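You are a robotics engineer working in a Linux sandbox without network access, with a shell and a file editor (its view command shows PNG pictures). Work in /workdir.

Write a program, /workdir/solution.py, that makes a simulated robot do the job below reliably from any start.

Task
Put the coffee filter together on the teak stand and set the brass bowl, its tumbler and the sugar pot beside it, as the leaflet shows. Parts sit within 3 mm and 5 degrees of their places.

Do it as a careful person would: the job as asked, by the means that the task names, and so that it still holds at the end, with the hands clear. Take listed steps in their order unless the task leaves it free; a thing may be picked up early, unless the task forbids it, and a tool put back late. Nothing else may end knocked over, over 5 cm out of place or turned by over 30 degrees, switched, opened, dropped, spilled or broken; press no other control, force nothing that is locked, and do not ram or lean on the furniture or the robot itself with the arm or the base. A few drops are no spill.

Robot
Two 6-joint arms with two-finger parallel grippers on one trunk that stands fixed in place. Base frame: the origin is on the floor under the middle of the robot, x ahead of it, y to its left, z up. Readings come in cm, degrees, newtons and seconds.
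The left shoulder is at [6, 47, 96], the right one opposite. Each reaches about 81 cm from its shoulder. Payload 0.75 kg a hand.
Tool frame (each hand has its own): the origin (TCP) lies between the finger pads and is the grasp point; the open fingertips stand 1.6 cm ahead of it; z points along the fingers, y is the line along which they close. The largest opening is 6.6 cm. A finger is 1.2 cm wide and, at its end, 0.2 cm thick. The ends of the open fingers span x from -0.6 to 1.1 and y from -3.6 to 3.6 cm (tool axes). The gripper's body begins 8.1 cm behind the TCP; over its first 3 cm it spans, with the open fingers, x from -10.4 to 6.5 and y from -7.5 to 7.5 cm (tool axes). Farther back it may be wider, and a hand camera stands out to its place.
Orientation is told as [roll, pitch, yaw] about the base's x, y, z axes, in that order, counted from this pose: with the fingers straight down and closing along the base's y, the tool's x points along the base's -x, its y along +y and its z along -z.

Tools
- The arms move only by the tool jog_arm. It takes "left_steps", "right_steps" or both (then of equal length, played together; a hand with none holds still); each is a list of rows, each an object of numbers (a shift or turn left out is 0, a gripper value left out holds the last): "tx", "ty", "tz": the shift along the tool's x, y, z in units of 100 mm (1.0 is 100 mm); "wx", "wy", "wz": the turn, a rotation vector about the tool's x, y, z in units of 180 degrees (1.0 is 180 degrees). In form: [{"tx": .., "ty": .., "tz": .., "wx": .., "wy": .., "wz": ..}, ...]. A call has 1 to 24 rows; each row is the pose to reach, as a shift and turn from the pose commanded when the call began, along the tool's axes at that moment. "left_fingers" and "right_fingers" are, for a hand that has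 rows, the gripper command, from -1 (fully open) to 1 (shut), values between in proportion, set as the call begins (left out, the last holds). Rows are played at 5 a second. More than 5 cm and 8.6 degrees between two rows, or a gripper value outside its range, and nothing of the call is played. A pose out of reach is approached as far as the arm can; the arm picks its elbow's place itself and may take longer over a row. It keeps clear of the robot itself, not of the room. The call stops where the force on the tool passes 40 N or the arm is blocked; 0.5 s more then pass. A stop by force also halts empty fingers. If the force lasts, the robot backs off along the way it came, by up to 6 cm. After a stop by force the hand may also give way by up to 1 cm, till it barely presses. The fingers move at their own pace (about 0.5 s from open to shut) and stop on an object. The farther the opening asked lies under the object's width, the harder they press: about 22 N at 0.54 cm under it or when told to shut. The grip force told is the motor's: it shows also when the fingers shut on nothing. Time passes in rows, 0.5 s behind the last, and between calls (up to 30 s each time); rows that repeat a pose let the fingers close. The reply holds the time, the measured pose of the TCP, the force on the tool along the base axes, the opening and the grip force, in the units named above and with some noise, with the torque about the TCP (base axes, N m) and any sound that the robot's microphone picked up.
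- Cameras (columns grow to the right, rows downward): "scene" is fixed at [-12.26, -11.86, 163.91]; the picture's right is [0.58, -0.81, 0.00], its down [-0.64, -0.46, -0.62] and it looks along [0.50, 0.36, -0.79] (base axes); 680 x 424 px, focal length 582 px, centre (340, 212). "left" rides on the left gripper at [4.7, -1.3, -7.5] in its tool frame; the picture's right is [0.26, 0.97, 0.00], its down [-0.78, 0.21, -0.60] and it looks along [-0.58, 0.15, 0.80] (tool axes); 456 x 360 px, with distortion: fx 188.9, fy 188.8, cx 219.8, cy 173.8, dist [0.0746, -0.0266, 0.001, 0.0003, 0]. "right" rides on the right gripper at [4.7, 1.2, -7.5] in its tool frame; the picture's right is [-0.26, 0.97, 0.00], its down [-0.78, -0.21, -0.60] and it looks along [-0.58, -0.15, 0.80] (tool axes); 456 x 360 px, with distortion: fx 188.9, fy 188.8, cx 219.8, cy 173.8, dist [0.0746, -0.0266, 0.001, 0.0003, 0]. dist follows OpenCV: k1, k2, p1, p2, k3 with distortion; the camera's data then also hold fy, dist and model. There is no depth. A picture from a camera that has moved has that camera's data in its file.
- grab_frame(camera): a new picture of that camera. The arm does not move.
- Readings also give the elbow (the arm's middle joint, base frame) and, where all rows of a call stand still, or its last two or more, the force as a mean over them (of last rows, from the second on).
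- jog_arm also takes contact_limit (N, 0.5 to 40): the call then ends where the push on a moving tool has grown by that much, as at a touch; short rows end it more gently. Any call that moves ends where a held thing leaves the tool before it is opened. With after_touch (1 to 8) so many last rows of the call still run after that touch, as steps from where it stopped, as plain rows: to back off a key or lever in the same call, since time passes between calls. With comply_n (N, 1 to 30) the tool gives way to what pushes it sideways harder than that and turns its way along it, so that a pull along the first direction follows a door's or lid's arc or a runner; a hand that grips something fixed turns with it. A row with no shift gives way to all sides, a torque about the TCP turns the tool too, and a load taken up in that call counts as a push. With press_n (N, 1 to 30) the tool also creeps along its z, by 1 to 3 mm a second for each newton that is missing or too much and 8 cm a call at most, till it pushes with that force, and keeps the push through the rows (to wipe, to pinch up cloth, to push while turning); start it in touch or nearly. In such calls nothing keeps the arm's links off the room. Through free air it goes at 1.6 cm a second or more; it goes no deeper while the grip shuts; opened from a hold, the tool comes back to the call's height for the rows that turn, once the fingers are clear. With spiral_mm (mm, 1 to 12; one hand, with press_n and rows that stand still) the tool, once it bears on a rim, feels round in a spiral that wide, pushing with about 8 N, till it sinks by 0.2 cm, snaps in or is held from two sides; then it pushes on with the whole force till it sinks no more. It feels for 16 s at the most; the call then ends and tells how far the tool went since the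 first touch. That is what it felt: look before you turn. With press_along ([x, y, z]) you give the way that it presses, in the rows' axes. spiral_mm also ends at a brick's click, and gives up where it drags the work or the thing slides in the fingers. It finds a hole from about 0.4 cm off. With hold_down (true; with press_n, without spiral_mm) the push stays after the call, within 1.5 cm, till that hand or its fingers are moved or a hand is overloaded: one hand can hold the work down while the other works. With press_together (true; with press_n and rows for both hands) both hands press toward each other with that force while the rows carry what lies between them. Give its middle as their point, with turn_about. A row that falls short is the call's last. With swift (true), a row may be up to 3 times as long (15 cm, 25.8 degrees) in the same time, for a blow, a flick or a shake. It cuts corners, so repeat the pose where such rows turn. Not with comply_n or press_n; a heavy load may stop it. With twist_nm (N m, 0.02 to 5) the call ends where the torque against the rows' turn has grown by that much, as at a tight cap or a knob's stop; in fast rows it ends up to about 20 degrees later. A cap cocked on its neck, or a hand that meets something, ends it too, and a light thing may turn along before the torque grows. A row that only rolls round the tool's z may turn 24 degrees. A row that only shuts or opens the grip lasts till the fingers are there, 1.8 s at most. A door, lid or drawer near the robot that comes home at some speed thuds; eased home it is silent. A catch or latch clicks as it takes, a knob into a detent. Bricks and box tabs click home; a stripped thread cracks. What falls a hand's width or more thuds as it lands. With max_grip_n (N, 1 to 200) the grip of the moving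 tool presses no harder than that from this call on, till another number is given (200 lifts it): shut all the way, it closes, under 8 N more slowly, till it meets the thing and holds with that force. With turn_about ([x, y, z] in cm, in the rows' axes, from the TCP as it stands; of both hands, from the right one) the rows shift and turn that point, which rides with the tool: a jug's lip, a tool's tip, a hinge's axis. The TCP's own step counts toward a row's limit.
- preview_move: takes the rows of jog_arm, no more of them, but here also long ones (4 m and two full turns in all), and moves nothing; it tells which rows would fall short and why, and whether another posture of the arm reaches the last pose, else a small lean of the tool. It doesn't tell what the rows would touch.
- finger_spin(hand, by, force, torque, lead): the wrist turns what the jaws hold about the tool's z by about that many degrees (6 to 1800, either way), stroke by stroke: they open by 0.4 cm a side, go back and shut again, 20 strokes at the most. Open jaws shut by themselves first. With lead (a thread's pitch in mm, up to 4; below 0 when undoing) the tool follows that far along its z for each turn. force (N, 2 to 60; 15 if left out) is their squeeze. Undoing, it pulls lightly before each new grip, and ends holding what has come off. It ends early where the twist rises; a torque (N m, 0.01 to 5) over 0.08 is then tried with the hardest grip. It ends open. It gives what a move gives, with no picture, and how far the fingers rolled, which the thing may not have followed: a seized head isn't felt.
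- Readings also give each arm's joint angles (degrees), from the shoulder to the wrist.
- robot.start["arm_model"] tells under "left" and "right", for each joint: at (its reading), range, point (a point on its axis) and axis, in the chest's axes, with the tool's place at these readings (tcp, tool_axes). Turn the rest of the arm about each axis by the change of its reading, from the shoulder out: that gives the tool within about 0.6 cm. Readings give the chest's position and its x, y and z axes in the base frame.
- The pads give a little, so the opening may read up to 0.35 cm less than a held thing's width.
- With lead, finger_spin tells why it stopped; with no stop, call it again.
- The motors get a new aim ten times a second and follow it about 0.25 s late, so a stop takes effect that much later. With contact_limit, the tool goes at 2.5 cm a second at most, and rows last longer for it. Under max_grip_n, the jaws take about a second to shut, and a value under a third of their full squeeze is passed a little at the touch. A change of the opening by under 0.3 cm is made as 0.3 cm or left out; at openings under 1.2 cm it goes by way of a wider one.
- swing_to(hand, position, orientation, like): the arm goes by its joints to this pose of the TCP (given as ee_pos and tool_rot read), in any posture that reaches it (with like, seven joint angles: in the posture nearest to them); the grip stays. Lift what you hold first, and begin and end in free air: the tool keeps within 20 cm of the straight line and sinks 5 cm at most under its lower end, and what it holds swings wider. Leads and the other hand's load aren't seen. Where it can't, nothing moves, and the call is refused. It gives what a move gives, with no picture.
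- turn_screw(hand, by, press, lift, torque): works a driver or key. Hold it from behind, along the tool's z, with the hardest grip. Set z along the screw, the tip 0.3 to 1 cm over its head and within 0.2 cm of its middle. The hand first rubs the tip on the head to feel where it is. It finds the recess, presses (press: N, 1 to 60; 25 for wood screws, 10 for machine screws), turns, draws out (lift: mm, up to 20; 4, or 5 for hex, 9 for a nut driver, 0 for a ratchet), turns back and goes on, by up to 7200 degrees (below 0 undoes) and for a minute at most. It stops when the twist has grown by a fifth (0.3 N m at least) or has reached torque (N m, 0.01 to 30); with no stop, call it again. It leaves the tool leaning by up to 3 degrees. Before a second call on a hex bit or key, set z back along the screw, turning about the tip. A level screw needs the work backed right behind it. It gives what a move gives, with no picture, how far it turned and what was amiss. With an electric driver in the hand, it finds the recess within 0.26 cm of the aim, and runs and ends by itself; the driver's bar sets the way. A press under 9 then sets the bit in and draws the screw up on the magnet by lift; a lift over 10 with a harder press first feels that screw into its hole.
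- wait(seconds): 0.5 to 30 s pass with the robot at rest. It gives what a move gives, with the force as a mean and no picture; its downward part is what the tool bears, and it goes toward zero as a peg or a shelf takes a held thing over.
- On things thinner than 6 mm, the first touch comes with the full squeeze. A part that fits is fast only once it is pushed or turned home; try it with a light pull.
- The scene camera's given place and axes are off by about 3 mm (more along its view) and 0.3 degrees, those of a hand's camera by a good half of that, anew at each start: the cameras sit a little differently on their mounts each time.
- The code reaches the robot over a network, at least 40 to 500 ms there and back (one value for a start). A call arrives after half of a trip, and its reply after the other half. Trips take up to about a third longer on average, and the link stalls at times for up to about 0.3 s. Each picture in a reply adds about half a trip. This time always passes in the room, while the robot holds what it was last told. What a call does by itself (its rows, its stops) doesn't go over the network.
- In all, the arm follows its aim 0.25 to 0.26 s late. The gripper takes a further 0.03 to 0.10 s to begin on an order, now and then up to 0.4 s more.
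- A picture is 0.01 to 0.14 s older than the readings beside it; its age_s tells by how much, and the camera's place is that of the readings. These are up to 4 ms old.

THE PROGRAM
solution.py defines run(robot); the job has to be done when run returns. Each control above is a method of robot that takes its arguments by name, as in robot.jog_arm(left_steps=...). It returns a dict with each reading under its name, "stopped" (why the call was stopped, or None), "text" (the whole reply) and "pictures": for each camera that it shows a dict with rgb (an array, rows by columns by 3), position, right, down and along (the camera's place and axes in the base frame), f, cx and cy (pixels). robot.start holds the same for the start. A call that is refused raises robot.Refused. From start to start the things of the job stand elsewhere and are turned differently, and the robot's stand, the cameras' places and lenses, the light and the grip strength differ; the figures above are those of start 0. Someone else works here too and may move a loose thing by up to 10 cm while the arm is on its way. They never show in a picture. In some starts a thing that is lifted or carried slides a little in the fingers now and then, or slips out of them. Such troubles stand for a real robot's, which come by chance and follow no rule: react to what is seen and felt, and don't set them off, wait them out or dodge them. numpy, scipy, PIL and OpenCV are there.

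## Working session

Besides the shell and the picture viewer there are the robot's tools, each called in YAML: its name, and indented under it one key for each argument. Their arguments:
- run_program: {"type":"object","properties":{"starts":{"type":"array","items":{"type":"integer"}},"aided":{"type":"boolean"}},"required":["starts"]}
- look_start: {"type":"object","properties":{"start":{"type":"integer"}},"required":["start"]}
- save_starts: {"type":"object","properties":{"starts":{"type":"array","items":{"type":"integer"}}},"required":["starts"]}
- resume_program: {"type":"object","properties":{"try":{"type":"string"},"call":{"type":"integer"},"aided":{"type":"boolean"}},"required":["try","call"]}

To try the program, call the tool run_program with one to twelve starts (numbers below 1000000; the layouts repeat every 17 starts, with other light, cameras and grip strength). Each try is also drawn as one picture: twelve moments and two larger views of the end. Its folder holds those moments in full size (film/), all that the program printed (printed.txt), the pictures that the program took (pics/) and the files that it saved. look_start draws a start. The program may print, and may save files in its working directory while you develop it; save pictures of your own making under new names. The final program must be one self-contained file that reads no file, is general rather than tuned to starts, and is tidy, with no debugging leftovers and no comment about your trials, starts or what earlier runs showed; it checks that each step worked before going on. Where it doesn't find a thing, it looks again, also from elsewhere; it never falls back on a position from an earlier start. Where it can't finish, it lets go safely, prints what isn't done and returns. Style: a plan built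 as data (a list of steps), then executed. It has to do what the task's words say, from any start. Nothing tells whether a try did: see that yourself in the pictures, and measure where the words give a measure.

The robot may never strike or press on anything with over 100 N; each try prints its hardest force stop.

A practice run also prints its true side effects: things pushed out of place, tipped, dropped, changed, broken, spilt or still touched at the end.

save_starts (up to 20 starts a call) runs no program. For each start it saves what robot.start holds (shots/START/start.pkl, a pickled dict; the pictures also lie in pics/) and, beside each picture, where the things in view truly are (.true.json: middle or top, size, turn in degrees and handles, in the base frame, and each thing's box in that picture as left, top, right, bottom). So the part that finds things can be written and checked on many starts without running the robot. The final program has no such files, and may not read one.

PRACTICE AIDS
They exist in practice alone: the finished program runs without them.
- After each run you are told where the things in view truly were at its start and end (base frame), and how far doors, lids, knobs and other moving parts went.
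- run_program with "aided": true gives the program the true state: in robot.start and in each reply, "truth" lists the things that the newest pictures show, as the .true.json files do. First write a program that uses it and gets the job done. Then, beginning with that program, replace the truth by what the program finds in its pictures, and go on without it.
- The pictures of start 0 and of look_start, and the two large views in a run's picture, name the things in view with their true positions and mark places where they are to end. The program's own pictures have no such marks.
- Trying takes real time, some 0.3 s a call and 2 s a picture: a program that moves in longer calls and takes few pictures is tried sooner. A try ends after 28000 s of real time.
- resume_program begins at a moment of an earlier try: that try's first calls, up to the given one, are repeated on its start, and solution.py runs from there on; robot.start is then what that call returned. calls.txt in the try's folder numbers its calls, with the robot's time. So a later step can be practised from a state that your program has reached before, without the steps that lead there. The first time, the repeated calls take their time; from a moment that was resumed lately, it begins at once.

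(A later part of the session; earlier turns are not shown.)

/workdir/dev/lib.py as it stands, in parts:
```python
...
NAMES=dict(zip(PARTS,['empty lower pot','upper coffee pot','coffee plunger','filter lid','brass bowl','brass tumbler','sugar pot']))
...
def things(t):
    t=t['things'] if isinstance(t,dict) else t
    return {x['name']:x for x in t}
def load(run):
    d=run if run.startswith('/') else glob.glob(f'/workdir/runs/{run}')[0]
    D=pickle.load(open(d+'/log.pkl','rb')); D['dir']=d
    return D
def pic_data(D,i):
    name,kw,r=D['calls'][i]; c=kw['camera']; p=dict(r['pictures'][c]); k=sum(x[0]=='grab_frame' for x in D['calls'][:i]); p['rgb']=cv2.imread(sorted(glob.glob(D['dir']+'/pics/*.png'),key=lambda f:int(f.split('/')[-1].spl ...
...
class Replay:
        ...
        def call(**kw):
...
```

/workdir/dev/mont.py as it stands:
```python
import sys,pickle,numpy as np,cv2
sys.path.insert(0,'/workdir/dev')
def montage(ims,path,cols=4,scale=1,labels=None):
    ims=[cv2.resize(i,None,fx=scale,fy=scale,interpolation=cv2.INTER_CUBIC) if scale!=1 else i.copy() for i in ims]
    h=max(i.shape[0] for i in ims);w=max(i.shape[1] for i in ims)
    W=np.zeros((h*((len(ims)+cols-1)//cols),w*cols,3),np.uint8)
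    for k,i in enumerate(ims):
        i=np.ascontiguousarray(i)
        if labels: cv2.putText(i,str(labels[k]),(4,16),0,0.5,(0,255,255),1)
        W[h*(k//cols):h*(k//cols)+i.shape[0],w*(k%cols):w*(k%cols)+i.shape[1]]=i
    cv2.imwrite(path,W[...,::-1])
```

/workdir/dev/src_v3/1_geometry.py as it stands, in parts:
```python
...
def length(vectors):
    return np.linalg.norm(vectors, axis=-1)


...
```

run_program:
  starts: [0,1,4,6,8,9,11,2]
  aided: true

```text
start 0: the program ran to its end; ended at 594 s after 269 calls; force stops 0; side effects: none; picture: runs/020_start0/film.png
truly, at the start (base frame, cm): empty lower pot middle [49.4, 37.9, 79.0], turned -92.0 degrees; upper coffee pot middle [37.2, 35.2, 79.6], turned -159.0 degrees; coffee plunger middle [38.7, 25.5, 78.0], turned -96.0 degrees; filter lid middle [39.0, 18.1, 77.3], turned -90.0 degrees; brass bowl middle [50.3, -3.6, 78.0], turned -90.0 degrees; brass tumbler middle [36.7, 10.1, 79.7], turned -91.0 degrees; sugar pot middle [36.8, -0.6, 78.1], turned 114.0 degrees; leaflet middle [44.4, 63.5, 89.3], turned -90.0 degrees; cucumber round middle [40.8, -14.3, 77.5], turned 52.0 degrees; tomato ketchup bottle flip lid middle [62.5, 20.0, 96.0], turned to -0.0 degrees (shut 0.0, open 150.0); dial middle [61.0, 33.0, 80.8], turned to 0.0 degrees (shut 0.0, open 355.0); kitchen timer middle [61.0, 33.0, 77.7], turned 90.0 degrees; teak coffee stand middle [50.5, 17.3, 76.9], turned -90.0 degrees; cucumber round middle [40.8, -21.8, 77.5], turned 115.0 degrees; tomato ketchup bottle middle [62.5, 20.0, 85.8], turned 82.0 degrees; tomato round middle [48.2, -18.0, 77.6], turned 134.0 degrees
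truly, at the end (base frame, cm): empty lower pot middle [50.5, 26.8, 80.0], turned -130.0 degrees; upper coffee pot middle [50.4, 26.8, 85.6], turned -72.0 degrees; filter lid middle [50.5, 26.8, 89.6], turned -62.0 degrees; brass bowl middle [50.6, 16.0, 79.7], turned -23.0 degrees; brass tumbler middle [36.7, 10.1, 79.7], turned -91.0 degrees; sugar pot middle [36.8, -0.6, 78.1], turned 114.0 degrees; cucumber round middle [40.8, -36.8, 77.5], turned 139.0 degrees; leaflet middle [44.4, 63.5, 89.3], turned -90.0 degrees; cucumber round middle [40.8, -29.2, 77.5], turned -11.0 degrees; tomato round middle [48.2, -33.0, 77.6], turned -83.0 degrees; cucumber round middle [40.8, -21.8, 77.5], turned 115.0 degrees; pale wooden board middle [44.5, -25.5, 76.6], turned -90.0 degrees; tomato round middle [48.2, -25.5, 77.6], turned 6.0 degrees
truly, parts that move: tomato ketchup bottle flip lid turns from 0 (shut) to 150 (open) degrees: -0 at the start, -0 to -0 on the way, -0 at the end; dial turns from 0 (shut) to 355 (open) degrees: 0 at the start, 0 to 0 on the way, 0 at the end; lunch box lid turns from 0 (shut) to 105 (open) degrees: -0 at the start, -0 to -0 on the way, -0 at the end; sandwich press switch turns from -7 (shut) to 7 (open) degrees: -7 at the start, -7 to -7 on the way, -7 at the end
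DROP 33 lower pot [-1.  10.6  8.4] -> [-0.7  9.7  4. ] 0
Setback: the lower pot has slipped out
DROP 58 upper pot [-4.3 11.9 13.9] -> [-12.5  14.3   3.6] 0
Setback: the upper pot has slipped out
DROP 119 plunger [-12.3   6.6  16.8] -> [-10.5   6.3   2. ] 0
Setback: the plunger has slipped out
Setback: the plunger does not sit right
DROP 193 lid [-11.9   0.5  17.3] -> [-11.9   0.5   1.3] 0
Setback: the lid has slipped out
DROP 258 brass bowl [-0.3 -1.7  8.7] -> [-0.3 -1.2  3.7] 14
Setback: the brass bowl has slipped out
Setback: no grasp serves for the brass bowl
Setback: no grasp serves for the brass bowl
Setback: no grasp serves for the brass bowl
Not done: brass bowl, brass tumbler, sugar pot

start 1: the program ran to its end; ended at 370 s after 130 calls; force stops 0; side effects: none; picture: runs/020_start1/film.png
truly, at the start (base frame, cm): empty lower pot middle [50.0, 36.9, 79.0], turned -80.0 degrees; upper coffee pot middle [37.0, 36.0, 79.6], turned 112.0 degrees; coffee plunger middle [36.0, 27.0, 78.0], turned -99.0 degrees; filter lid middle [38.1, 16.8, 77.3], turned -103.0 degrees; brass bowl middle [50.3, -4.1, 78.0], turned 93.0 degrees; brass tumbler middle [35.9, 7.8, 79.7], turned -91.0 degrees; sugar pot middle [37.2, -0.6, 78.1], turned 15.0 degrees; cucumber round middle [40.8, -14.3, 77.5], turned 52.0 degrees; tomato round middle [48.2, -18.0, 77.6], turned 134.0 degrees; cucumber round middle [40.8, -21.8, 77.5], turned 115.0 degrees; tomato ketchup bottle flip lid middle [62.5, 20.0, 96.0], turned to -0.0 degrees (shut 0.0, open 150.0); teak coffee stand middle [50.5, 17.3, 76.9], turned -90.0 degrees; small steel dip bowl middle [61.2, 0.0, 77.8], turned 90.0 degrees; pale wooden board middle [44.5, -25.5, 76.6], turned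 -90.0 degrees; tomato round middle [48.2, -25.5, 77.6], turned 6.0 degrees; cucumber round middle [40.8, -29.2, 77.5], turned -11.0 degrees
truly, at the end (base frame, cm): empty lower pot middle [49.2, 44.6, 79.2], turned 2.0 degrees; upper coffee pot middle [37.0, 36.0, 79.6], turned 112.0 degrees; coffee plunger middle [36.0, 27.0, 78.0], turned -99.0 degrees; filter lid middle [38.1, 16.8, 77.3], turned -103.0 degrees; brass bowl middle [50.3, -4.1, 78.0], turned 93.0 degrees; brass tumbler middle [35.9, 7.8, 79.7], turned -91.0 degrees; sugar pot middle [37.2, -0.6, 78.1], turned 15.0 degrees; cucumber round middle [40.8, -36.8, 77.5], turned 139.0 degrees; cucumber round middle [40.8, -29.2, 77.5], turned -11.0 degrees; leaflet middle [44.4, 63.5, 89.3], turned -90.0 degrees; tomato round middle [48.2, -33.0, 77.6], turned -83.0 degrees; cucumber round middle [40.8, -21.8, 77.5], turned 115.0 degrees; pale wooden board middle [44.5, -25.5, 76.6], turned -90.0 degrees; tomato round middle [48.2, -25.5, 77.6], turned 6.0 degrees
truly, parts that move: tomato ketchup bottle flip lid turns from 0 (shut) to 150 (open) degrees: -0 at the start, -0 to -0 on the way, -0 at the end; dial turns from 0 (shut) to 355 (open) degrees: 0 at the start, 0 to 0 on the way, 0 at the end; lunch box lid turns from 0 (shut) to 105 (open) degrees: -0 at the start, -0 to -0 on the way, -0 at the end
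Setback: the left arm was stopped: stopped in row 5 (left hand): the held thing left the tool; the commanded pose is now the measured one
Setback: the lower pot is not to be seen
Setback: the lower pot is not to be seen
Setback: the lower pot is not to be seen
Not done: lower pot, upper pot, plunger, lid, brass bowl, brass tumbler, sugar pot

start 4: the program ran to its end; ended at 486 s after 213 calls; force stops 0; side effects: none; picture: runs/020_start4/film.png
truly, at the start (base frame, cm): empty lower pot middle [45.0, 21.9, 79.0], turned -83.0 degrees; upper coffee pot middle [30.2, 22.6, 79.6], turned -13.0 degrees; coffee plunger middle [29.7, 12.5, 78.0], turned 10.0 degrees; filter lid middle [33.2, 1.2, 77.3], turned -85.0 degrees; brass bowl middle [45.0, -17.7, 78.0], turned -90.0 degrees; brass tumbler middle [33.6, -8.1, 79.7], turned -96.0 degrees; sugar pot middle [32.6, -18.4, 78.1], turned -46.0 degrees; tomato ketchup bottle flip lid middle [57.5, 5.0, 96.0], turned to -0.0 degrees (shut 0.0, open 150.0); teak coffee stand middle [45.5, 2.3, 76.9], turned -90.0 degrees; tomato ketchup bottle middle [57.5, 5.0, 85.8], turned 82.0 degrees; cucumber round middle [35.8, -29.3, 77.5], turned 52.0 degrees; dial middle [56.0, 18.0, 80.8], turned to 0.0 degrees (shut 0.0, open 355.0); kitchen timer middle [56.0, 18.0, 77.7], turned 90.0 degrees; cucumber round middle [35.8, -36.8, 77.5], turned 115.0 degrees; tomato round middle [43.2, -33.0, 77.6], turned 134.0 degrees; leaflet middle [39.6, 48.7, 89.3], turned -89.0 degrees
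truly, at the end (base frame, cm): empty lower pot middle [45.5, 11.8, 80.0], turned -127.0 degrees; upper coffee pot middle [45.5, 11.8, 85.6], turned -61.0 degrees; coffee plunger middle [30.1, 10.4, 77.4], turned 11.0 degrees; filter lid middle [33.2, 1.2, 77.3], turned -85.0 degrees; brass bowl middle [45.0, -17.7, 78.0], turned -90.0 degrees; brass tumbler middle [33.6, -8.1, 79.7], turned -96.0 degrees; sugar pot middle [32.6, -18.4, 78.1], turned -46.0 degrees; leaflet middle [39.6, 48.7, 89.3], turned -89.0 degrees; cucumber round middle [35.8, -44.2, 77.5], turned -11.0 degrees; cucumber round middle [35.8, -36.8, 77.5], turned 115.0 degrees; cucumber round middle [35.8, -51.8, 77.5], turned 139.0 degrees; pale wooden board middle [39.5, -40.5, 76.6], turned -90.0 degrees; cucumber round middle [35.8, -29.3, 77.5], turned 52.0 degrees; tomato round middle [43.2, -40.5, 77.6], turned 6.0 degrees; tomato round middle [43.2, -48.0, 77.6], turned -83.0 degrees; tomato round middle [43.2, -33.0, 77.6], turned 134.0 degrees
truly, parts that move: tomato ketchup bottle flip lid turns from 0 (shut) to 150 (open) degrees: -0 at the start, -0 to -0 on the way, -0 at the end; dial turns from 0 (shut) to 355 (open) degrees: 0 at the start, 0 to 0 on the way, 0 at the end; lunch box lid turns from 0 (shut) to 105 (open) degrees: -0 at the start, -0 to -0 on the way, -0 at the end
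Setback: the left arm was stopped: stopped in row 5 (left hand): the held thing left the tool; the commanded pose is now the measured one
Setback: the left arm was stopped: stopped in row 8 (left hand): the held thing left the tool; the commanded pose is now the measured one
Setback: the plunger is not to be seen
Setback: the plunger is not to be seen
Setback: the plunger is not to be seen
Not done: plunger, lid, brass bowl, brass tumbler, sugar pot

start 6: the program ran to its end; ended at 606 s after 264 calls; force stops 0; side effects: none; picture: runs/020_start6/film.png
truly, at the start (base frame, cm): empty lower pot middle [44.5, 20.8, 79.0], turned -90.0 degrees; upper coffee pot middle [34.1, 20.3, 79.6], turned -86.0 degrees; coffee plunger middle [32.4, 11.0, 78.0], turned -99.0 degrees; filter lid middle [31.8, 1.2, 77.3], turned -98.0 degrees; brass bowl middle [45.2, -18.3, 78.0], turned -90.0 degrees; brass tumbler middle [31.7, -8.8, 79.7], turned -87.0 degrees; sugar pot middle [31.2, -20.6, 78.1], turned -76.0 degrees; tomato ketchup bottle flip lid middle [57.5, 5.0, 96.0], turned to -0.0 degrees (shut 0.0, open 150.0); cucumber round middle [35.8, -29.2, 77.5], turned 52.0 degrees; teak coffee stand middle [45.5, 2.3, 76.9], turned -90.0 degrees; tomato round middle [43.2, -33.0, 77.6], turned 134.0 degrees; tomato ketchup bottle middle [57.5, 5.0, 85.8], turned 82.0 degrees; cucumber round middle [35.8, -36.7, 77.5], turned 115.0 degrees; dial middle [56.0, 18.0, 80.8], turned to 0.0 degrees (shut 0.0, open 355.0); small steel dip bowl middle [56.2, -15.0, 77.8], turned 90.0 degrees; tomato round middle [43.2, -40.5, 77.6], turned 6.0 degrees
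truly, at the end (base frame, cm): empty lower pot middle [38.1, 24.4, 78.9], turned -121.0 degrees; upper coffee pot middle [33.9, 20.2, 79.6], turned -86.0 degrees; coffee plunger middle [32.4, 11.0, 78.0], turned -99.0 degrees; filter lid middle [31.8, 1.2, 77.3], turned -98.0 degrees; brass bowl middle [45.6, 2.3, 79.0], turned -59.0 degrees; brass tumbler middle [46.5, 1.7, 81.5], turned -49.0 degrees; sugar pot middle [45.6, -7.3, 79.1], turned -48.0 degrees; leaflet middle [38.9, 49.5, 89.3], turned -88.0 degrees; cucumber round middle [35.8, -44.2, 77.5], turned -11.0 degrees; cucumber round middle [35.8, -36.7, 77.5], turned 115.0 degrees; cucumber round middle [35.8, -51.8, 77.5], turned 139.0 degrees; pale wooden board middle [39.5, -40.5, 76.6], turned -90.0 degrees; cucumber round middle [35.8, -29.2, 77.5], turned 52.0 degrees; tomato round middle [43.2, -40.5, 77.6], turned 6.0 degrees; tomato round middle [43.2, -48.0, 77.6], turned -83.0 degrees; tomato round middle [43.2, -33.0, 77.6], turned 134.0 degrees
truly, parts that move: tomato ketchup bottle flip lid turns from 0 (shut) to 150 (open) degrees: -0 at the start, -0 to -0 on the way, -0 at the end; dial turns from 0 (shut) to 355 (open) degrees: 0 at the start, 0 to 0 on the way, 0 at the end; lunch box lid turns from 0 (shut) to 105 (open) degrees: -0 at the start, -0 to -0 on the way, -0 at the end
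DROP 33 lower pot [-1.3 17.6  8.1] -> [-7.6 21.6  2.9] 90
Setback: skipped
DROP 100 brass bowl [-0.4 -7.5  7.3] -> [-0.5 -7.7  3.8] 0
Setback: the brass bowl has slipped out
DROP 169 brass tumbler [-1.3 -2.3 12.3] -> [ 0.9 -1.3  5.5] 35
Setback: skipped
Setback: the sugar pot is not where it was
DROP 247 sugar pot [ -0.3 -10.6   7.5] -> [ -0.1 -10.4   3.1] 0
Setback: the sugar pot has slipped out
All parts are in their places.

start 8: the program ran to its end; ended at 719 s after 305 calls; force stops 0; side effects: none; picture: runs/020_start8/film.png
truly, at the start (base frame, cm): empty lower pot middle [47.1, 31.8, 79.0], turned -94.0 degrees; upper coffee pot middle [34.0, 30.8, 79.6], turned -90.0 degrees; coffee plunger middle [30.5, 22.8, 78.0], turned -33.0 degrees; filter lid middle [33.4, 11.4, 77.3], turned -71.0 degrees; brass bowl middle [45.0, -7.7, 78.0], turned -90.0 degrees; brass tumbler middle [33.8, 0.8, 79.7], turned -84.0 degrees; sugar pot middle [34.7, -7.8, 78.1], turned -156.0 degrees; cucumber round middle [35.8, -19.3, 77.5], turned 52.0 degrees; tomato ketchup bottle flip lid middle [57.5, 15.0, 96.0], turned to -0.0 degrees (shut 0.0, open 150.0); tomato round middle [43.2, -23.0, 77.6], turned 134.0 degrees; cucumber round middle [35.8, -26.8, 77.5], turned 115.0 degrees; small steel dip bowl middle [56.2, -5.0, 77.8], turned 90.0 degrees; teak coffee stand middle [45.5, 12.3, 76.9], turned -90.0 degrees; pale wooden board middle [39.5, -30.5, 76.6], turned -90.0 degrees; tomato round middle [43.2, -30.5, 77.6], turned 6.0 degrees; tomato ketchup bottle middle [57.5, 15.0, 85.8], turned 82.0 degrees
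truly, at the end (base frame, cm): empty lower pot middle [45.4, 22.0, 80.0], turned -136.0 degrees; upper coffee pot middle [27.8, 26.1, 78.9], turned -51.0 degrees; coffee plunger middle [30.5, 22.8, 78.0], turned -33.0 degrees; filter lid middle [33.4, 11.4, 77.3], turned -71.0 degrees; brass bowl middle [45.5, 12.4, 79.0], turned -56.0 degrees; brass tumbler middle [45.5, 12.2, 81.1], turned -40.0 degrees; sugar pot middle [45.6, 2.6, 79.1], turned -133.0 degrees; leaflet middle [39.4, 58.5, 89.3], turned -90.0 degrees; cucumber round middle [35.8, -41.8, 77.5], turned 139.0 degrees; cucumber round middle [35.8, -34.2, 77.5], turned -11.0 degrees; cucumber round middle [35.8, -26.8, 77.5], turned 115.0 degrees; tomato round middle [43.2, -38.0, 77.6], turned -83.0 degrees; pale wooden board middle [39.5, -30.5, 76.6], turned -90.0 degrees; tomato round middle [43.2, -30.5, 77.6], turned 6.0 degrees; cucumber round middle [35.8, -19.3, 77.5], turned 52.0 degrees; tomato ketchup bottle flip lid middle [57.5, 15.0, 96.0], turned to -0.0 degrees (shut 0.0, open 150.0)
truly, parts that move: tomato ketchup bottle flip lid turns from 0 (shut) to 150 (open) degrees: -0 at the start, -0 to -0 on the way, -0 at the end; dial turns from 0 (shut) to 355 (open) degrees: 0 at the start, 0 to 0 on the way, 0 at the end; lunch box lid turns from 0 (shut) to 105 (open) degrees: -0 at the start, -0 to -0 on the way, -0 at the end
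DROP 64 upper pot [-10.3  17.4  12.3] -> [-16.4  12.7   2.9] 91
Setback: skipped
DROP 127 brass bowl [ 1.1 -1.2  7. ] -> [ 1.3 -1.   3. ] 0
Setback: the brass bowl has slipped out
DROP 152 brass tumbler [-10.6 -12.5  11.8] -> [-13.6  -9.2   3.7] 0
Setback: the brass tumbler has slipped out
Setback: the sugar pot is not where it was
DROP 247 sugar pot [ -8.7 -15.9   7.2] -> [-10.2 -15.8   2.1] 0
Setback: the sugar pot has slipped out
All parts are in their places.

start 9: the program ran to its end; ended at 353 s after 124 calls; force stops 0; side effects: none; picture: runs/020_start9/film.png
truly, at the start (base frame, cm): empty lower pot middle [44.5, 30.8, 79.0], turned -90.0 degrees; upper coffee pot middle [30.5, 31.7, 79.6], turned 30.0 degrees; coffee plunger middle [33.1, 21.7, 78.0], turned -99.0 degrees; filter lid middle [31.9, 11.7, 77.3], turned -95.0 degrees; brass bowl middle [45.4, -9.3, 78.0], turned 90.0 degrees; brass tumbler middle [32.6, 1.3, 79.7], turned -83.0 degrees; sugar pot middle [32.2, -11.5, 78.1], turned -175.0 degrees; cucumber round middle [35.8, -19.3, 77.5], turned 52.0 degrees; tomato round middle [43.2, -23.0, 77.6], turned 134.0 degrees; cucumber round middle [35.8, -26.8, 77.5], turned 115.0 degrees; tomato ketchup bottle flip lid middle [57.5, 15.0, 96.0], turned to -0.0 degrees (shut 0.0, open 150.0); small steel dip bowl middle [56.2, -5.0, 77.8], turned 90.0 degrees; teak coffee stand middle [45.5, 12.3, 76.9], turned -90.0 degrees; pale wooden board middle [39.5, -30.5, 76.6], turned -90.0 degrees; tomato round middle [43.2, -30.5, 77.6], turned 6.0 degrees; cucumber round middle [35.8, -34.2, 77.5], turned -11.0 degrees
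truly, at the end (base frame, cm): empty lower pot middle [37.3, 30.8, 78.9], turned -63.0 degrees; upper coffee pot middle [30.4, 31.7, 79.6], turned 30.0 degrees; coffee plunger middle [33.1, 21.7, 78.0], turned -99.0 degrees; filter lid middle [31.9, 11.7, 77.3], turned -95.0 degrees; brass bowl middle [45.4, -9.3, 78.0], turned 90.0 degrees; brass tumbler middle [32.6, 1.3, 79.7], turned -83.0 degrees; sugar pot middle [32.2, -11.5, 78.1], turned -175.0 degrees; cucumber round middle [35.8, -41.8, 77.5], turned 139.0 degrees; leaflet middle [39.4, 58.5, 89.3], turned -90.0 degrees; cucumber round middle [35.8, -34.2, 77.5], turned -11.0 degrees; tomato round middle [43.2, -38.0, 77.6], turned -83.0 degrees; cucumber round middle [35.8, -26.8, 77.5], turned 115.0 degrees; pale wooden board middle [39.5, -30.5, 76.6], turned -90.0 degrees; tomato round middle [43.2, -30.5, 77.6], turned 6.0 degrees; cucumber round middle [35.8, -19.3, 77.5], turned 52.0 degrees; tomato round middle [43.2, -23.0, 77.6], turned 134.0 degrees
truly, parts that move: tomato ketchup bottle flip lid turns from 0 (shut) to 150 (open) degrees: -0 at the start, -0 to -0 on the way, -0 at the end; dial turns from 0 (shut) to 355 (open) degrees: 0 at the start, 0 to 0 on the way, 0 at the end; lunch box lid turns from 0 (shut) to 105 (open) degrees: -0 at the start, -0 to -0 on the way, -0 at the end
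DROP 32 lower pot [-3.4 16.9  7.8] -> [-3.6 15.8  3. ] 0
Setback: the lower pot has slipped out
Setback: the left arm was stopped: stopped in row 6 (left hand): the held thing left the tool; the commanded pose is now the measured one
Setback: the lower pot is not to be seen
Setback: the lower pot is not to be seen
Not done: lower pot, upper pot, plunger, lid, brass bowl, brass tumbler, sugar pot

start 11: the program ran to its end; ended at 375 s after 125 calls; force stops 0; side effects: none; picture: runs/020_start11/film.png
truly, at the start (base frame, cm): empty lower pot middle [54.1, 21.4, 79.0], turned -89.0 degrees; upper coffee pot middle [44.0, 20.8, 79.6], turned -90.0 degrees; coffee plunger middle [42.0, 10.6, 78.0], turned -98.0 degrees; filter lid middle [44.2, 2.6, 77.3], turned -94.0 degrees; brass bowl middle [55.0, -17.7, 78.0], turned -90.0 degrees; brass tumbler middle [44.3, -5.9, 79.7], turned -84.0 degrees; sugar pot middle [45.0, -16.3, 78.1], turned -171.0 degrees; cucumber round middle [45.8, -29.2, 77.5], turned 52.0 degrees; cucumber round middle [45.8, -36.7, 77.5], turned 115.0 degrees; tomato round middle [53.2, -33.0, 77.6], turned 134.0 degrees; teak coffee stand middle [55.5, 2.3, 76.9], turned -90.0 degrees; small steel dip bowl middle [66.2, -15.0, 77.8], turned 90.0 degrees; pale wooden board middle [49.5, -40.5, 76.6], turned -90.0 degrees; tomato round middle [53.2, -40.5, 77.6], turned 6.0 degrees; cucumber round middle [45.8, -44.2, 77.5], turned -11.0 degrees; tomato ketchup bottle flip lid middle [67.5, 5.0, 96.0], turned to -0.0 degrees (shut 0.0, open 150.0)
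truly, at the end (base frame, cm): empty lower pot middle [57.5, 24.8, 79.0], turned -118.0 degrees; upper coffee pot middle [44.1, 20.8, 79.6], turned -90.0 degrees; coffee plunger middle [42.0, 10.6, 78.0], turned -98.0 degrees; filter lid middle [44.2, 2.6, 77.3], turned -94.0 degrees; brass bowl middle [55.0, -17.7, 78.0], turned -90.0 degrees; brass tumbler middle [44.3, -5.9, 79.7], turned -84.0 degrees; sugar pot middle [45.0, -16.3, 78.1], turned -171.0 degrees; leaflet middle [49.4, 48.5, 89.3], turned -90.0 degrees; cucumber round middle [45.8, -44.2, 77.5], turned -11.0 degrees; cucumber round middle [45.8, -36.7, 77.5], turned 115.0 degrees; cucumber round middle [45.8, -51.7, 77.5], turned 139.0 degrees; cucumber round middle [45.8, -29.2, 77.5], turned 52.0 degrees; pale wooden board middle [49.5, -40.5, 76.6], turned -90.0 degrees; tomato round middle [53.2, -40.5, 77.6], turned 6.0 degrees; tomato round middle [53.2, -47.9, 77.6], turned -83.0 degrees; tomato round middle [53.2, -33.0, 77.6], turned 134.0 degrees
truly, parts that move: tomato ketchup bottle flip lid turns from 0 (shut) to 150 (open) degrees: -0 at the start, -0 to -0 on the way, -0 at the end; dial turns from 0 (shut) to 355 (open) degrees: 0 at the start, 0 to 0 on the way, 0 at the end; lunch box lid turns from 0 (shut) to 105 (open) degrees: -0 at the start, -0 to -0 on the way, -0 at the end
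Setback: the left arm was stopped: stopped in row 14 (left hand): the held thing left the tool; the commanded pose is now the measured one
Setback: the lower pot is not to be seen
Setback: the lower pot is not to be seen
Setback: the lower pot is not to be seen
Not done: lower pot, upper pot, plunger, lid, brass bowl, brass tumbler, sugar pot

start 2: the program ran to its end; ended at 655 s after 294 calls; force stops 2, the hardest at 49 N; side effects: none; picture: runs/020_start2/film.png
truly, at the start (base frame, cm): empty lower pot middle [47.0, 36.3, 79.0], turned -94.0 degrees; upper coffee pot middle [39.0, 35.8, 79.6], turned -90.0 degrees; coffee plunger middle [37.7, 27.5, 78.0], turned -72.0 degrees; filter lid middle [32.6, 17.5, 77.3], turned -122.0 degrees; brass bowl middle [48.9, -4.1, 78.0], turned -80.0 degrees; brass tumbler middle [36.9, 6.8, 79.7], turned -6.0 degrees; sugar pot middle [37.1, -1.8, 78.1], turned -24.0 degrees; cucumber round middle [40.8, -14.3, 77.5], turned 52.0 degrees; cucumber round middle [40.8, -21.8, 77.5], turned 115.0 degrees; tomato round middle [48.2, -18.0, 77.6], turned 134.0 degrees; tomato ketchup bottle flip lid middle [62.5, 20.0, 96.0], turned to -0.0 degrees (shut 0.0, open 150.0); dial middle [61.0, 33.0, 80.8], turned to 0.0 degrees (shut 0.0, open 355.0); pale wooden board middle [44.5, -25.5, 76.6], turned -90.0 degrees; teak coffee stand middle [50.5, 17.3, 76.9], turned -90.0 degrees; tomato round middle [48.2, -25.5, 77.6], turned 6.0 degrees; leaflet middle [44.4, 63.5, 89.3], turned -90.0 degrees
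truly, at the end (base frame, cm): empty lower pot middle [48.3, 39.3, 78.9], turned -180.0 degrees; upper coffee pot middle [39.0, 35.8, 79.6], turned -90.0 degrees; coffee plunger middle [37.7, 27.5, 78.0], turned -72.0 degrees; filter lid middle [32.6, 17.5, 77.3], turned -122.0 degrees; brass bowl middle [50.4, 17.3, 79.0], turned -114.0 degrees; brass tumbler middle [40.0, 3.0, 78.6], turned 33.0 degrees; sugar pot middle [50.3, 7.8, 79.1], turned -27.0 degrees; cucumber round middle [40.8, -36.8, 77.5], turned 139.0 degrees; leaflet middle [45.2, 63.4, 89.3], turned -88.0 degrees; tomato round middle [48.2, -33.0, 77.6], turned -83.0 degrees; cucumber round middle [40.8, -21.8, 77.5], turned 115.0 degrees; pale wooden board middle [44.5, -25.5, 76.6], turned -90.0 degrees; tomato round middle [48.2, -25.5, 77.6], turned 6.0 degrees
truly, parts that move: tomato ketchup bottle flip lid turns from 0 (shut) to 150 (open) degrees: -0 at the start, -0 to -0 on the way, -0 at the end; dial turns from 0 (shut) to 355 (open) degrees: 0 at the start, 0 to 0 on the way, 0 at the end; lunch box lid turns from 0 (shut) to 105 (open) degrees: -0 at the start, -0 to -0 on the way, -0 at the end; sandwich press switch turns from -7 (shut) to 7 (open) degrees: -7 at the start, -7 to -7 on the way, -7 at the end
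DROP 32 lower pot [-2.5 14.9  8.2] -> [-2.5 21.9  2.9] 90
Setback: skipped
DROP 98 brass bowl [ -2.2 -21.1   6. ] -> [ -2.8 -19.4   2. ] 0
Setback: the brass bowl has slipped out
DROP 173 brass tumbler [-14.1 -10.6  10.3] -> [-10.9 -14.4   2.6] 81
Setback: skipped
DROP 239 sugar pot [-14.  -19.1  12.5] -> [-15.  -18.5   2.1] 0
Setback: the sugar pot has slipped out
All parts are in their places.
```

```bash
cd /workdir/dev && export OMP_NUM_THREADS=1 OPENBLAS_NUM_THREADS=1 && for r in 1 4 9 11; do echo == $r; grep -n SETBACK ../runs/020_start$r/notes.txt | head -3; done; python - <<'EOF'
from lib import *
for r in (1,4,9,11):
    D=load(f'020_start{r}')
    for i,(n,kw,x) in enumerate(D['calls'],1):
        if 'left the tool' in (x.get('stopped') or ''):
            print('==',r,i,x['stopped'][:20],len(kw['left_steps']))
            for j in range(i-4,i+3):
                n,kw,y=D['calls'][j-1]; t=things(y.get('truth') or [])
                nm=min([k for k in NAMES.values() if k in t],key=lambda k:length(np.array(t[k]['centre'])+[0,0,1]-D['calls'][i-2][2]['left_ee_pos'])) if t else None
                print(j,n,y.get('clock'),y.get('left_ee_pos'),y.get('left_tool_rot'),y.get('left_opening'),y.get('left_grip_force'),nm,t[nm]['centre'] if t else '',t[nm]['tilt'] if t else '')
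            print(x['text'][:600])
EOF
```

```text
== 1
7:31 SETBACK the left arm was stopped: stopped in row 5 (left hand): the held thing left the tool; the commanded pose is now the measured one
10:62 SETBACK the lower pot is not to be seen
13:95 SETBACK the lower pot is not to be seen
== 4
7:32 SETBACK the left arm was stopped: stopped in row 5 (left hand): the held thing left the tool; the commanded pose is now the measured one
39:116 SETBACK the left arm was stopped: stopped in row 8 (left hand): the held thing left the tool; the commanded pose is now the measured one
43:147 SETBACK the plunger is not to be seen
== 9
7:33 SETBACK the lower pot has slipped out
15:63 SETBACK the left arm was stopped: stopped in row 6 (left hand): the held thing left the tool; the commanded pose is now the measured one
18:92 SETBACK the lower pot is not to be seen
== 11
7:31 SETBACK the left arm was stopped: stopped in row 14 (left hand): the held thing left the tool; the commanded pose is now the measured one
10:61 SETBACK the lower pot is not to be seen
13:92 SETBACK the lower pot is not to be seen
== 1 30 stopped in row 5 (le 15Traceback (most recent call last):
  File "<stdin>", line 9, in <module>
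  File "<stdin>", line 9, in <lambda>
KeyError: 'left_ee_pos'
```

```bash
cd /workdir/dev && export OMP_NUM_THREADS=1 OPENBLAS_NUM_THREADS=1 && cat > so.py <<'EOF'
"""python so.py GLOB...: slip-outs"""
from lib import *
import os
for d in sorted(sum([glob.glob('/workdir/runs/'+g) for g in sys.argv[1:]],[])):
    D=load(d)
    for i,(n,kw,x) in enumerate(D['calls'],1):
        if 'left the tool' in (x.get('stopped') or ''):
            s='left' if 'left_steps' in kw else 'right'
            if s+'_fingers' in kw: continue
            g=max(j for j in range(1,i) if D['calls'][j-1][1].get(s+'_fingers')==1); y=D['calls'][g-1][2]; t=things(y.get('truth') or [])
            nm=min([k for k in NAMES.values() if k in t],key=lambda k:length(np.array(t[k]['centre'])+[0,0,1]-y[s+'_ee_pos'])) if t else None
            print('==',os.path.basename(d),i,x['stopped'][:18],len(kw[s+'_steps']),nm)
            for j in [g]+list(range(max(g+1,i-2),i+3)):
                n,kw,y=D['calls'][j-1]; t=things(y.get('truth') or [])
                if s+'_ee_pos' in y: print('  ',j,n,y.get('clock'),y.get(s+'_ee_pos'),y.get(s+'_tool_rot'),y.get(s+'_opening'),y.get(s+'_grip_force'),*((t[nm]['centre'],t[nm]['tilt']) if nm in t else ()))
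EOF
python so.py '020*' '015_start11' '016_start111' '019_start11'
```

```text
== 015_start11 200 stopped in row 9 ( 12 sugar pot
   197 jog_arm 347.3 [45.02, -15.96, 79.2] [1.1, -20.7, -4.0] 5.01 32.4 [45.0, -16.4, 78.1] 0
   198 jog_arm 349.2 [44.92, -16.08, 81.08] [0.9, -20.6, -4.4] 5.01 33.1 [44.9, -16.5, 80.0] 0
   200 jog_arm 352.6 [54.72, -7.59, 83.55] [0.5, -20.8, 5.4] 0.0 24.3 [45.8, -12.1, 78.6] 90
   201 swing_to 353.5 [54.57, -7.71, 82.82] [0.1, -20.2, 5.6] 0.0 24.6 [45.8, -12.1, 78.6] 90
   202 jog_arm 355.4 [54.41, -7.9, 82.43] [-0.4, -19.6, 5.7] 6.23 0.1 [45.8, -12.1, 78.6] 90
== 016_start111 87 stopped in row 8 ( 21 upper coffee pot
   84 jog_arm 181.2 [30.79, 32.79, 81.82] [1.6, -30.0, 50.2] 5.68 32.8 [30.5, 31.7, 79.6] 0
   85 jog_arm 183.1 [30.73, 32.68, 83.75] [1.4, -29.6, 50.1] 5.68 32.6 [30.5, 31.6, 81.6] 0
   87 jog_arm 186.5 [31.06, 32.33, 91.05] [1.7, -28.7, 48.1] 0.0 24.3 [35.4, 26.8, 78.9] 90
   88 swing_to 187.4 [31.04, 32.3, 90.96] [1.8, -28.7, 48.0] 0.0 23.8 [35.5, 31.2, 78.9] 90
   89 jog_arm 189.4 [30.92, 32.37, 90.8] [2.3, -28.6, 48.0] 6.58 0.0 [35.5, 32.3, 78.9] 90
== 019_start11 146 stopped in row 4 ( 4 brass bowl
   141 jog_arm 233.7 [53.6, -20.49, 79.44] [16.1, -24.7, -32.7] 0.6 32.5 [55.0, -17.5, 78.1] 1
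   144 jog_arm 237.6 [53.35, -20.69, 83.24] [15.5, -24.4, -32.7] 0.57 33.2 [54.7, -17.7, 81.7] 2
   146 jog_arm 240.2 [53.36, -20.57, 86.04] [15.9, -24.2, -32.9] 0.0 25.6 [57.9, -22.3, 78.0] 0
   147 swing_to 241.1 [53.23, -20.67, 85.55] [15.3, -23.9, -32.8] 0.0 25.4 [57.9, -22.3, 78.0] 0
   148 jog_arm 243.2 [53.23, -20.69, 85.53] [15.3, -23.9, -32.9] 2.3 0.0 [57.9, -22.3, 78.0] 0
== 020_start1 30 stopped in row 5 ( 15 empty lower pot
   27 jog_arm 58.0 [50.5, 37.18, 81.14] [0.9, -36.9, 49.1] 5.67 25.7 [50.0, 36.9, 79.0] 0
   28 jog_arm 59.7 [50.32, 37.2, 82.93] [1.0, -36.6, 49.3] 5.67 25.8 [49.9, 36.9, 80.8] 0
   30 jog_arm 62.1 [50.3, 35.34, 86.45] [1.6, -36.5, 41.5] 0.0 20.2 [49.2, 44.6, 79.2] 89
   31 swing_to 62.9 [50.17, 35.38, 86.14] [2.1, -36.2, 41.4] 0.0 20.4 [49.2, 44.6, 79.2] 89
   32 jog_arm 64.7 [50.14, 35.42, 85.98] [2.3, -36.2, 41.3] 6.6 0.3 [49.2, 44.6, 79.2] 89
== 020_start11 30 stopped in row 14  22 empty lower pot
   27 jog_arm 61.1 [54.48, 21.5, 80.94] [1.8, -30.9, 49.4] 5.66 32.8 [54.2, 21.3, 79.1] 0
   28 jog_arm 63.0 [54.39, 21.52, 82.44] [2.0, -30.7, 49.4] 5.61 32.4 [54.0, 21.2, 79.0] 0
   30 jog_arm 67.8 [55.1, 15.62, 87.1] [2.9, -29.4, 13.9] 0.0 24.0 [57.5, 24.8, 79.0] 87
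   31 swing_to 68.7 [54.99, 15.7, 86.5] [3.5, -29.0, 13.6] 0.0 24.2 [57.5, 24.8, 79.0] 87
   32 jog_arm 70.6 [54.92, 15.8, 86.29] [3.8, -28.8, 13.7] 6.6 0.0 [57.5, 24.8, 79.0] 87
== 020_start4 31 stopped in row 5 ( 17 empty lower pot
   28 jog_arm 59.4 [44.98, 22.81, 80.73] [0.8, -23.5, 50.9] 5.67 32.0 [45.0, 21.8, 79.0] 0
   29 jog_arm 61.3 [44.84, 22.79, 82.42] [1.0, -23.2, 51.4] 5.67 31.9 [44.9, 21.9, 80.7] 0
   31 jog_arm 63.7 [44.7, 22.06, 85.6] [1.2, -23.1, 46.9] 0.0 24.9 [43.7, 22.9, 79.0] 0
   32 swing_to 64.6 [44.62, 22.11, 85.27] [1.6, -23.1, 46.7] 0.0 25.3 [43.7, 22.9, 79.0] 0
   33 jog_arm 66.5 [44.56, 22.15, 85.18] [1.8, -23.0, 46.7] 6.6 0.0 [43.7, 22.9, 79.0] 0
== 020_start4 115 stopped in row 8 ( 11 coffee plunger
   112 jog_arm 206.3 [29.95, 13.46, 80.15] [-0.1, -13.5, 7.7] 1.23 32.5 [29.7, 12.5, 78.0] 0
   113 jog_arm 208.2 [29.98, 13.52, 82.11] [-0.3, -13.7, 7.8] 1.23 32.0 [29.8, 12.6, 79.9] 0
   115 jog_arm 211.3 [29.96, 13.36, 95.61] [-0.6, -13.4, 7.0] 0.0 25.1 [30.1, 10.4, 77.4] 117
   116 swing_to 212.1 [29.88, 13.38, 95.36] [-0.4, -13.1, 7.0] 0.0 25.5 [30.1, 10.4, 77.4] 117
   117 jog_arm 213.8 [29.87, 13.41, 95.29] [-0.3, -13.0, 7.0] 2.31 0.0 [30.1, 10.4, 77.4] 117
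== 020_start9 62 stopped in row 6 ( 11 empty lower pot
   59 jog_arm 145.1 [44.3, 30.21, 80.64] [1.1, -13.4, 41.0] 5.68 29.1 [44.1, 29.4, 79.0] 0
   60 jog_arm 147.1 [44.15, 30.23, 82.48] [1.4, -13.0, 41.1] 5.68 29.0 [44.0, 29.5, 80.9] 0
   62 jog_arm 150.3 [44.64, 26.89, 86.02] [0.8, -12.5, 33.5] 0.0 20.7 [37.3, 30.8, 78.9] 90
   63 swing_to 151.3 [44.55, 26.94, 85.77] [1.2, -12.4, 33.4] 0.0 20.6 [37.3, 30.8, 78.9] 90
   64 jog_arm 153.2 [44.45, 26.98, 85.67] [1.3, -12.2, 33.5] 6.56 0.0 [37.3, 30.8, 78.9] 90
```

```bash
cd /workdir/dev && export OMP_NUM_THREADS=1 OPENBLAS_NUM_THREADS=1 && python - <<'EOF'
from lib import *
for r in (0,1,2,4,6,8,9,11):
    D=load(f'020_start{r}')
    print(r,[f"{i}{kw['camera'][0]}" for i,(n,kw,x) in enumerate(D['calls'],1) if n=='grab_frame'])
EOF
grep -n "stopped\|force" ../runs/020_start2/calls.txt | head; ls ../runs/020_start1/film
```

```text
0 ['5s', '8r', '10r', '15l', '17l', '20l', '23l', '29l', '38l', '40l', '43l', '45l', '47l', '54l', '63l', '65l', '70r', '72r', '77l', '79l', '81l', '83l', '90l', '92l', '93l', '96l', '102l', '105l', '107l', '109l', '115l', '124l', '126l', '132r', '134r', '139l', '141l', '143l', '146l', '152l', '154l', '155l', '157l', '167l', '170l', '172l', '174l', '176l', '178l', '180l', '189l', '198l', '200l', '206r', '208r', '213l', '215l', '217l', '220l', '227l', '229l', '230l', '232l', '238l', '241l', '243l', '245l', '254l', '263l', '265l', '267l']
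1 ['5s', '8r', '10r', '15l', '17l', '20l', '22l', '29l', '35l', '41r', '43r', '49l', '51l', '53l', '55l', '60r', '62r', '68l', '74r', '76r', '82l', '84l', '86l', '88l', '93r', '95r', '101l', '107r', '109r', '115l', '117l', '119l', '121l', '126r', '128r']
2 ['5s', '8r', '10r', '15l', '17l', '20l', '22l', '28l', '40r', '42r', '47l', '49l', '51l', '53l', '58r', '60r', '72r', '74r', '79l', '81l', '83l', '86l', '94l', '103l', '108r', '110r', '115l', '117l', '120l', '123l', '132l', '134l', '136l', '138l', '140l', '142l', '144l', '146l', '148l', '149l', '152l', '155l', '158l', '160l', '163l', '169l', '180r', '182r', '187l', '189l', '191l', '193l', '198r', '200r', '206l', '208l', '213r', '215r', '220l', '222l', '224l', '227l', '235l', '244l', '246l', '251r', '253r', '258l', '260l', '262l', '264l', '271l', '273l', '274l', '277l', '285l', '288l', '290l', '292l']
4 ['5s', '8r', '10r', '15l', '17l', '20l', '23l', '30l', '36l', '41r', '43r', '48l', '50l', '53l', '55l', '62l', '64l', '65l', '68l', '72l', '75l', '77l', '79l', '87l', '89l', '90l', '92l', '99l', '102l', '104l', '107l', '114l', '120l', '122l', '127r', '129r', '134l', '136l', '138l', '140l', '145r', '147r', '152l', '154l', '159r', '161r', '166l', '168l', '170l', '172l', '177r', '179r', '184l', '186l', '191r', '193r', '198l', '200l', '202l', '204l', '209r', '211r']
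6 ['5s', '8r', '10r', '15l', '17l', '20l', '22l', '29l', '40r', '42r', '47l', '49l', '51l', '53l', '58r', '60r', '65l', '67l', '72r', '74r', '79l', '81l', '87r', '90r', '96r', '105r', '107r', '109r', '114l', '116l', '118l', '121l', '128l', '130l', '132l', '134l', '136l', '137l', '140l', '148l', '151l', '157r', '159r', '165r', '173r', '175r', '180l', '182l', '184l', '186l', '191r', '193r', '196r', '198r', '201r', '203r', '208l', '210l', '215r', '219r', '221r', '226l', '228l', '233r', '235r', '243r', '252r', '254r', '256r', '258r', '260r']
8 ['5s', '8l', '13r', '15r', '20l', '22l', '25l', '27l', '33l', '35l', '36l', '38l', '46l', '49l', '51l', '53l', '60l', '71r', '73r', '78l', '80l', '82l', '84l', '89r', '91r', '96l', '98l', '103r', '105r', '110l', '112l', '114l', '117l', '123l', '132l', '134l', '136l', '138l', '140l', '148l', '157l', '159l', '161l', '166r', '168r', '173l', '175l', '177l', '179l', '187l', '189l', '191l', '193l', '195l', '197l', '199l', '201l', '203l', '204l', '206l', '210l', '213l', '215l', '223r', '225r', '230l', '232l', '234l', '236l', '243l', '252l', '254l', '256l', '261r', '263r', '268l', '270l', '272l', '275l', '281l', '283l', '284l', '286l', '294l', '297l', '299l', '301l', '303l']
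9 ['5s', '8r', '10r', '15l', '17l', '20l', '22l', '28l', '37l', '42r', '44r', '49l', '51l', '53l', '55l', '61l', '67l', '72r', '74r', '79l', '81l', '83l', '85l', '90r', '92r', '97l', '102r', '104r', '109l', '111l', '113l', '115l', '120r', '122r']
11 ['5s', '8r', '10r', '15l', '17l', '20l', '22l', '29l', '35l', '41r', '43r', '48l', '50l', '52l', '54l', '59r', '61r', '67l', '72r', '74r', '79l', '81l', '83l', '85l', '90r', '92r', '97l', '103r', '105r', '110l', '112l', '114l', '116l', '121r', '123r']
00_0s.png
01_17s.png
02_48s.png
03_67s.png
04_85s.png
05_106s.png
06_144s.png
07_182s.png
08_216s.png
09_266s.png
10_318s.png
11_370s.png
```

View /workdir/runs/020_start1/film.png

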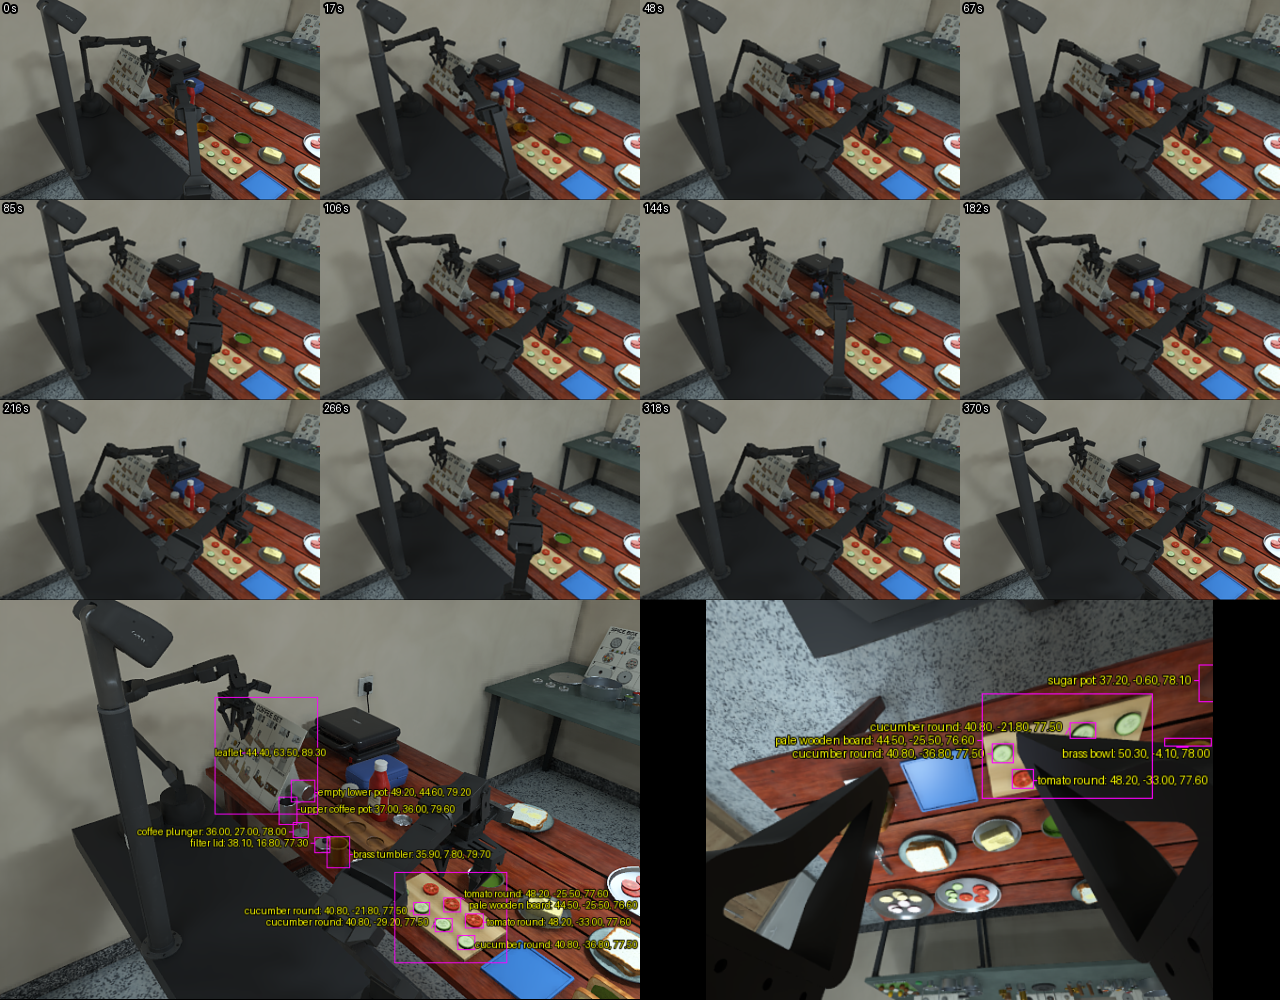

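```bash
cd /workdir/dev && export OMP_NUM_THREADS=1 OPENBLAS_NUM_THREADS=1 && cat > multi.py <<'EOF'
"""python multi.py run/call[:box] ... -> pics/crop.png"""
from lib import *
ims=[]; labels=[]
for a in sys.argv[1:]:
    r,a=a.split('/'); D=load(r); i,_,b=a.partition(':'); im=pic_data(D,int(i)-1)['rgb']
    if b:
        x0,y0,x1,y1=map(int,b.split(',')); im=im[y0:y1,x0:x1]
    s=min(570/im.shape[1],450/im.shape[0])
    im=cv2.resize(((im/255.)**.6*255).astype('uint8'),None,fx=s,fy=s,interpolation=cv2.INTER_CUBIC)
    o=np.zeros((450,570,3),'uint8'); o[:im.shape[0],:im.shape[1]]=im; ims.append(o); labels.append(r[4:]+'/'+i)
montage(ims,'/workdir/pics/crop.png',cols=3 if len(ims)>4 else 2,labels=labels)
EOF
python multi.py 020_start1/49 020_start1/55 020_start11/48 020_start11/54 020_start9/79 020_start4/134
```

```text
(no output)
```

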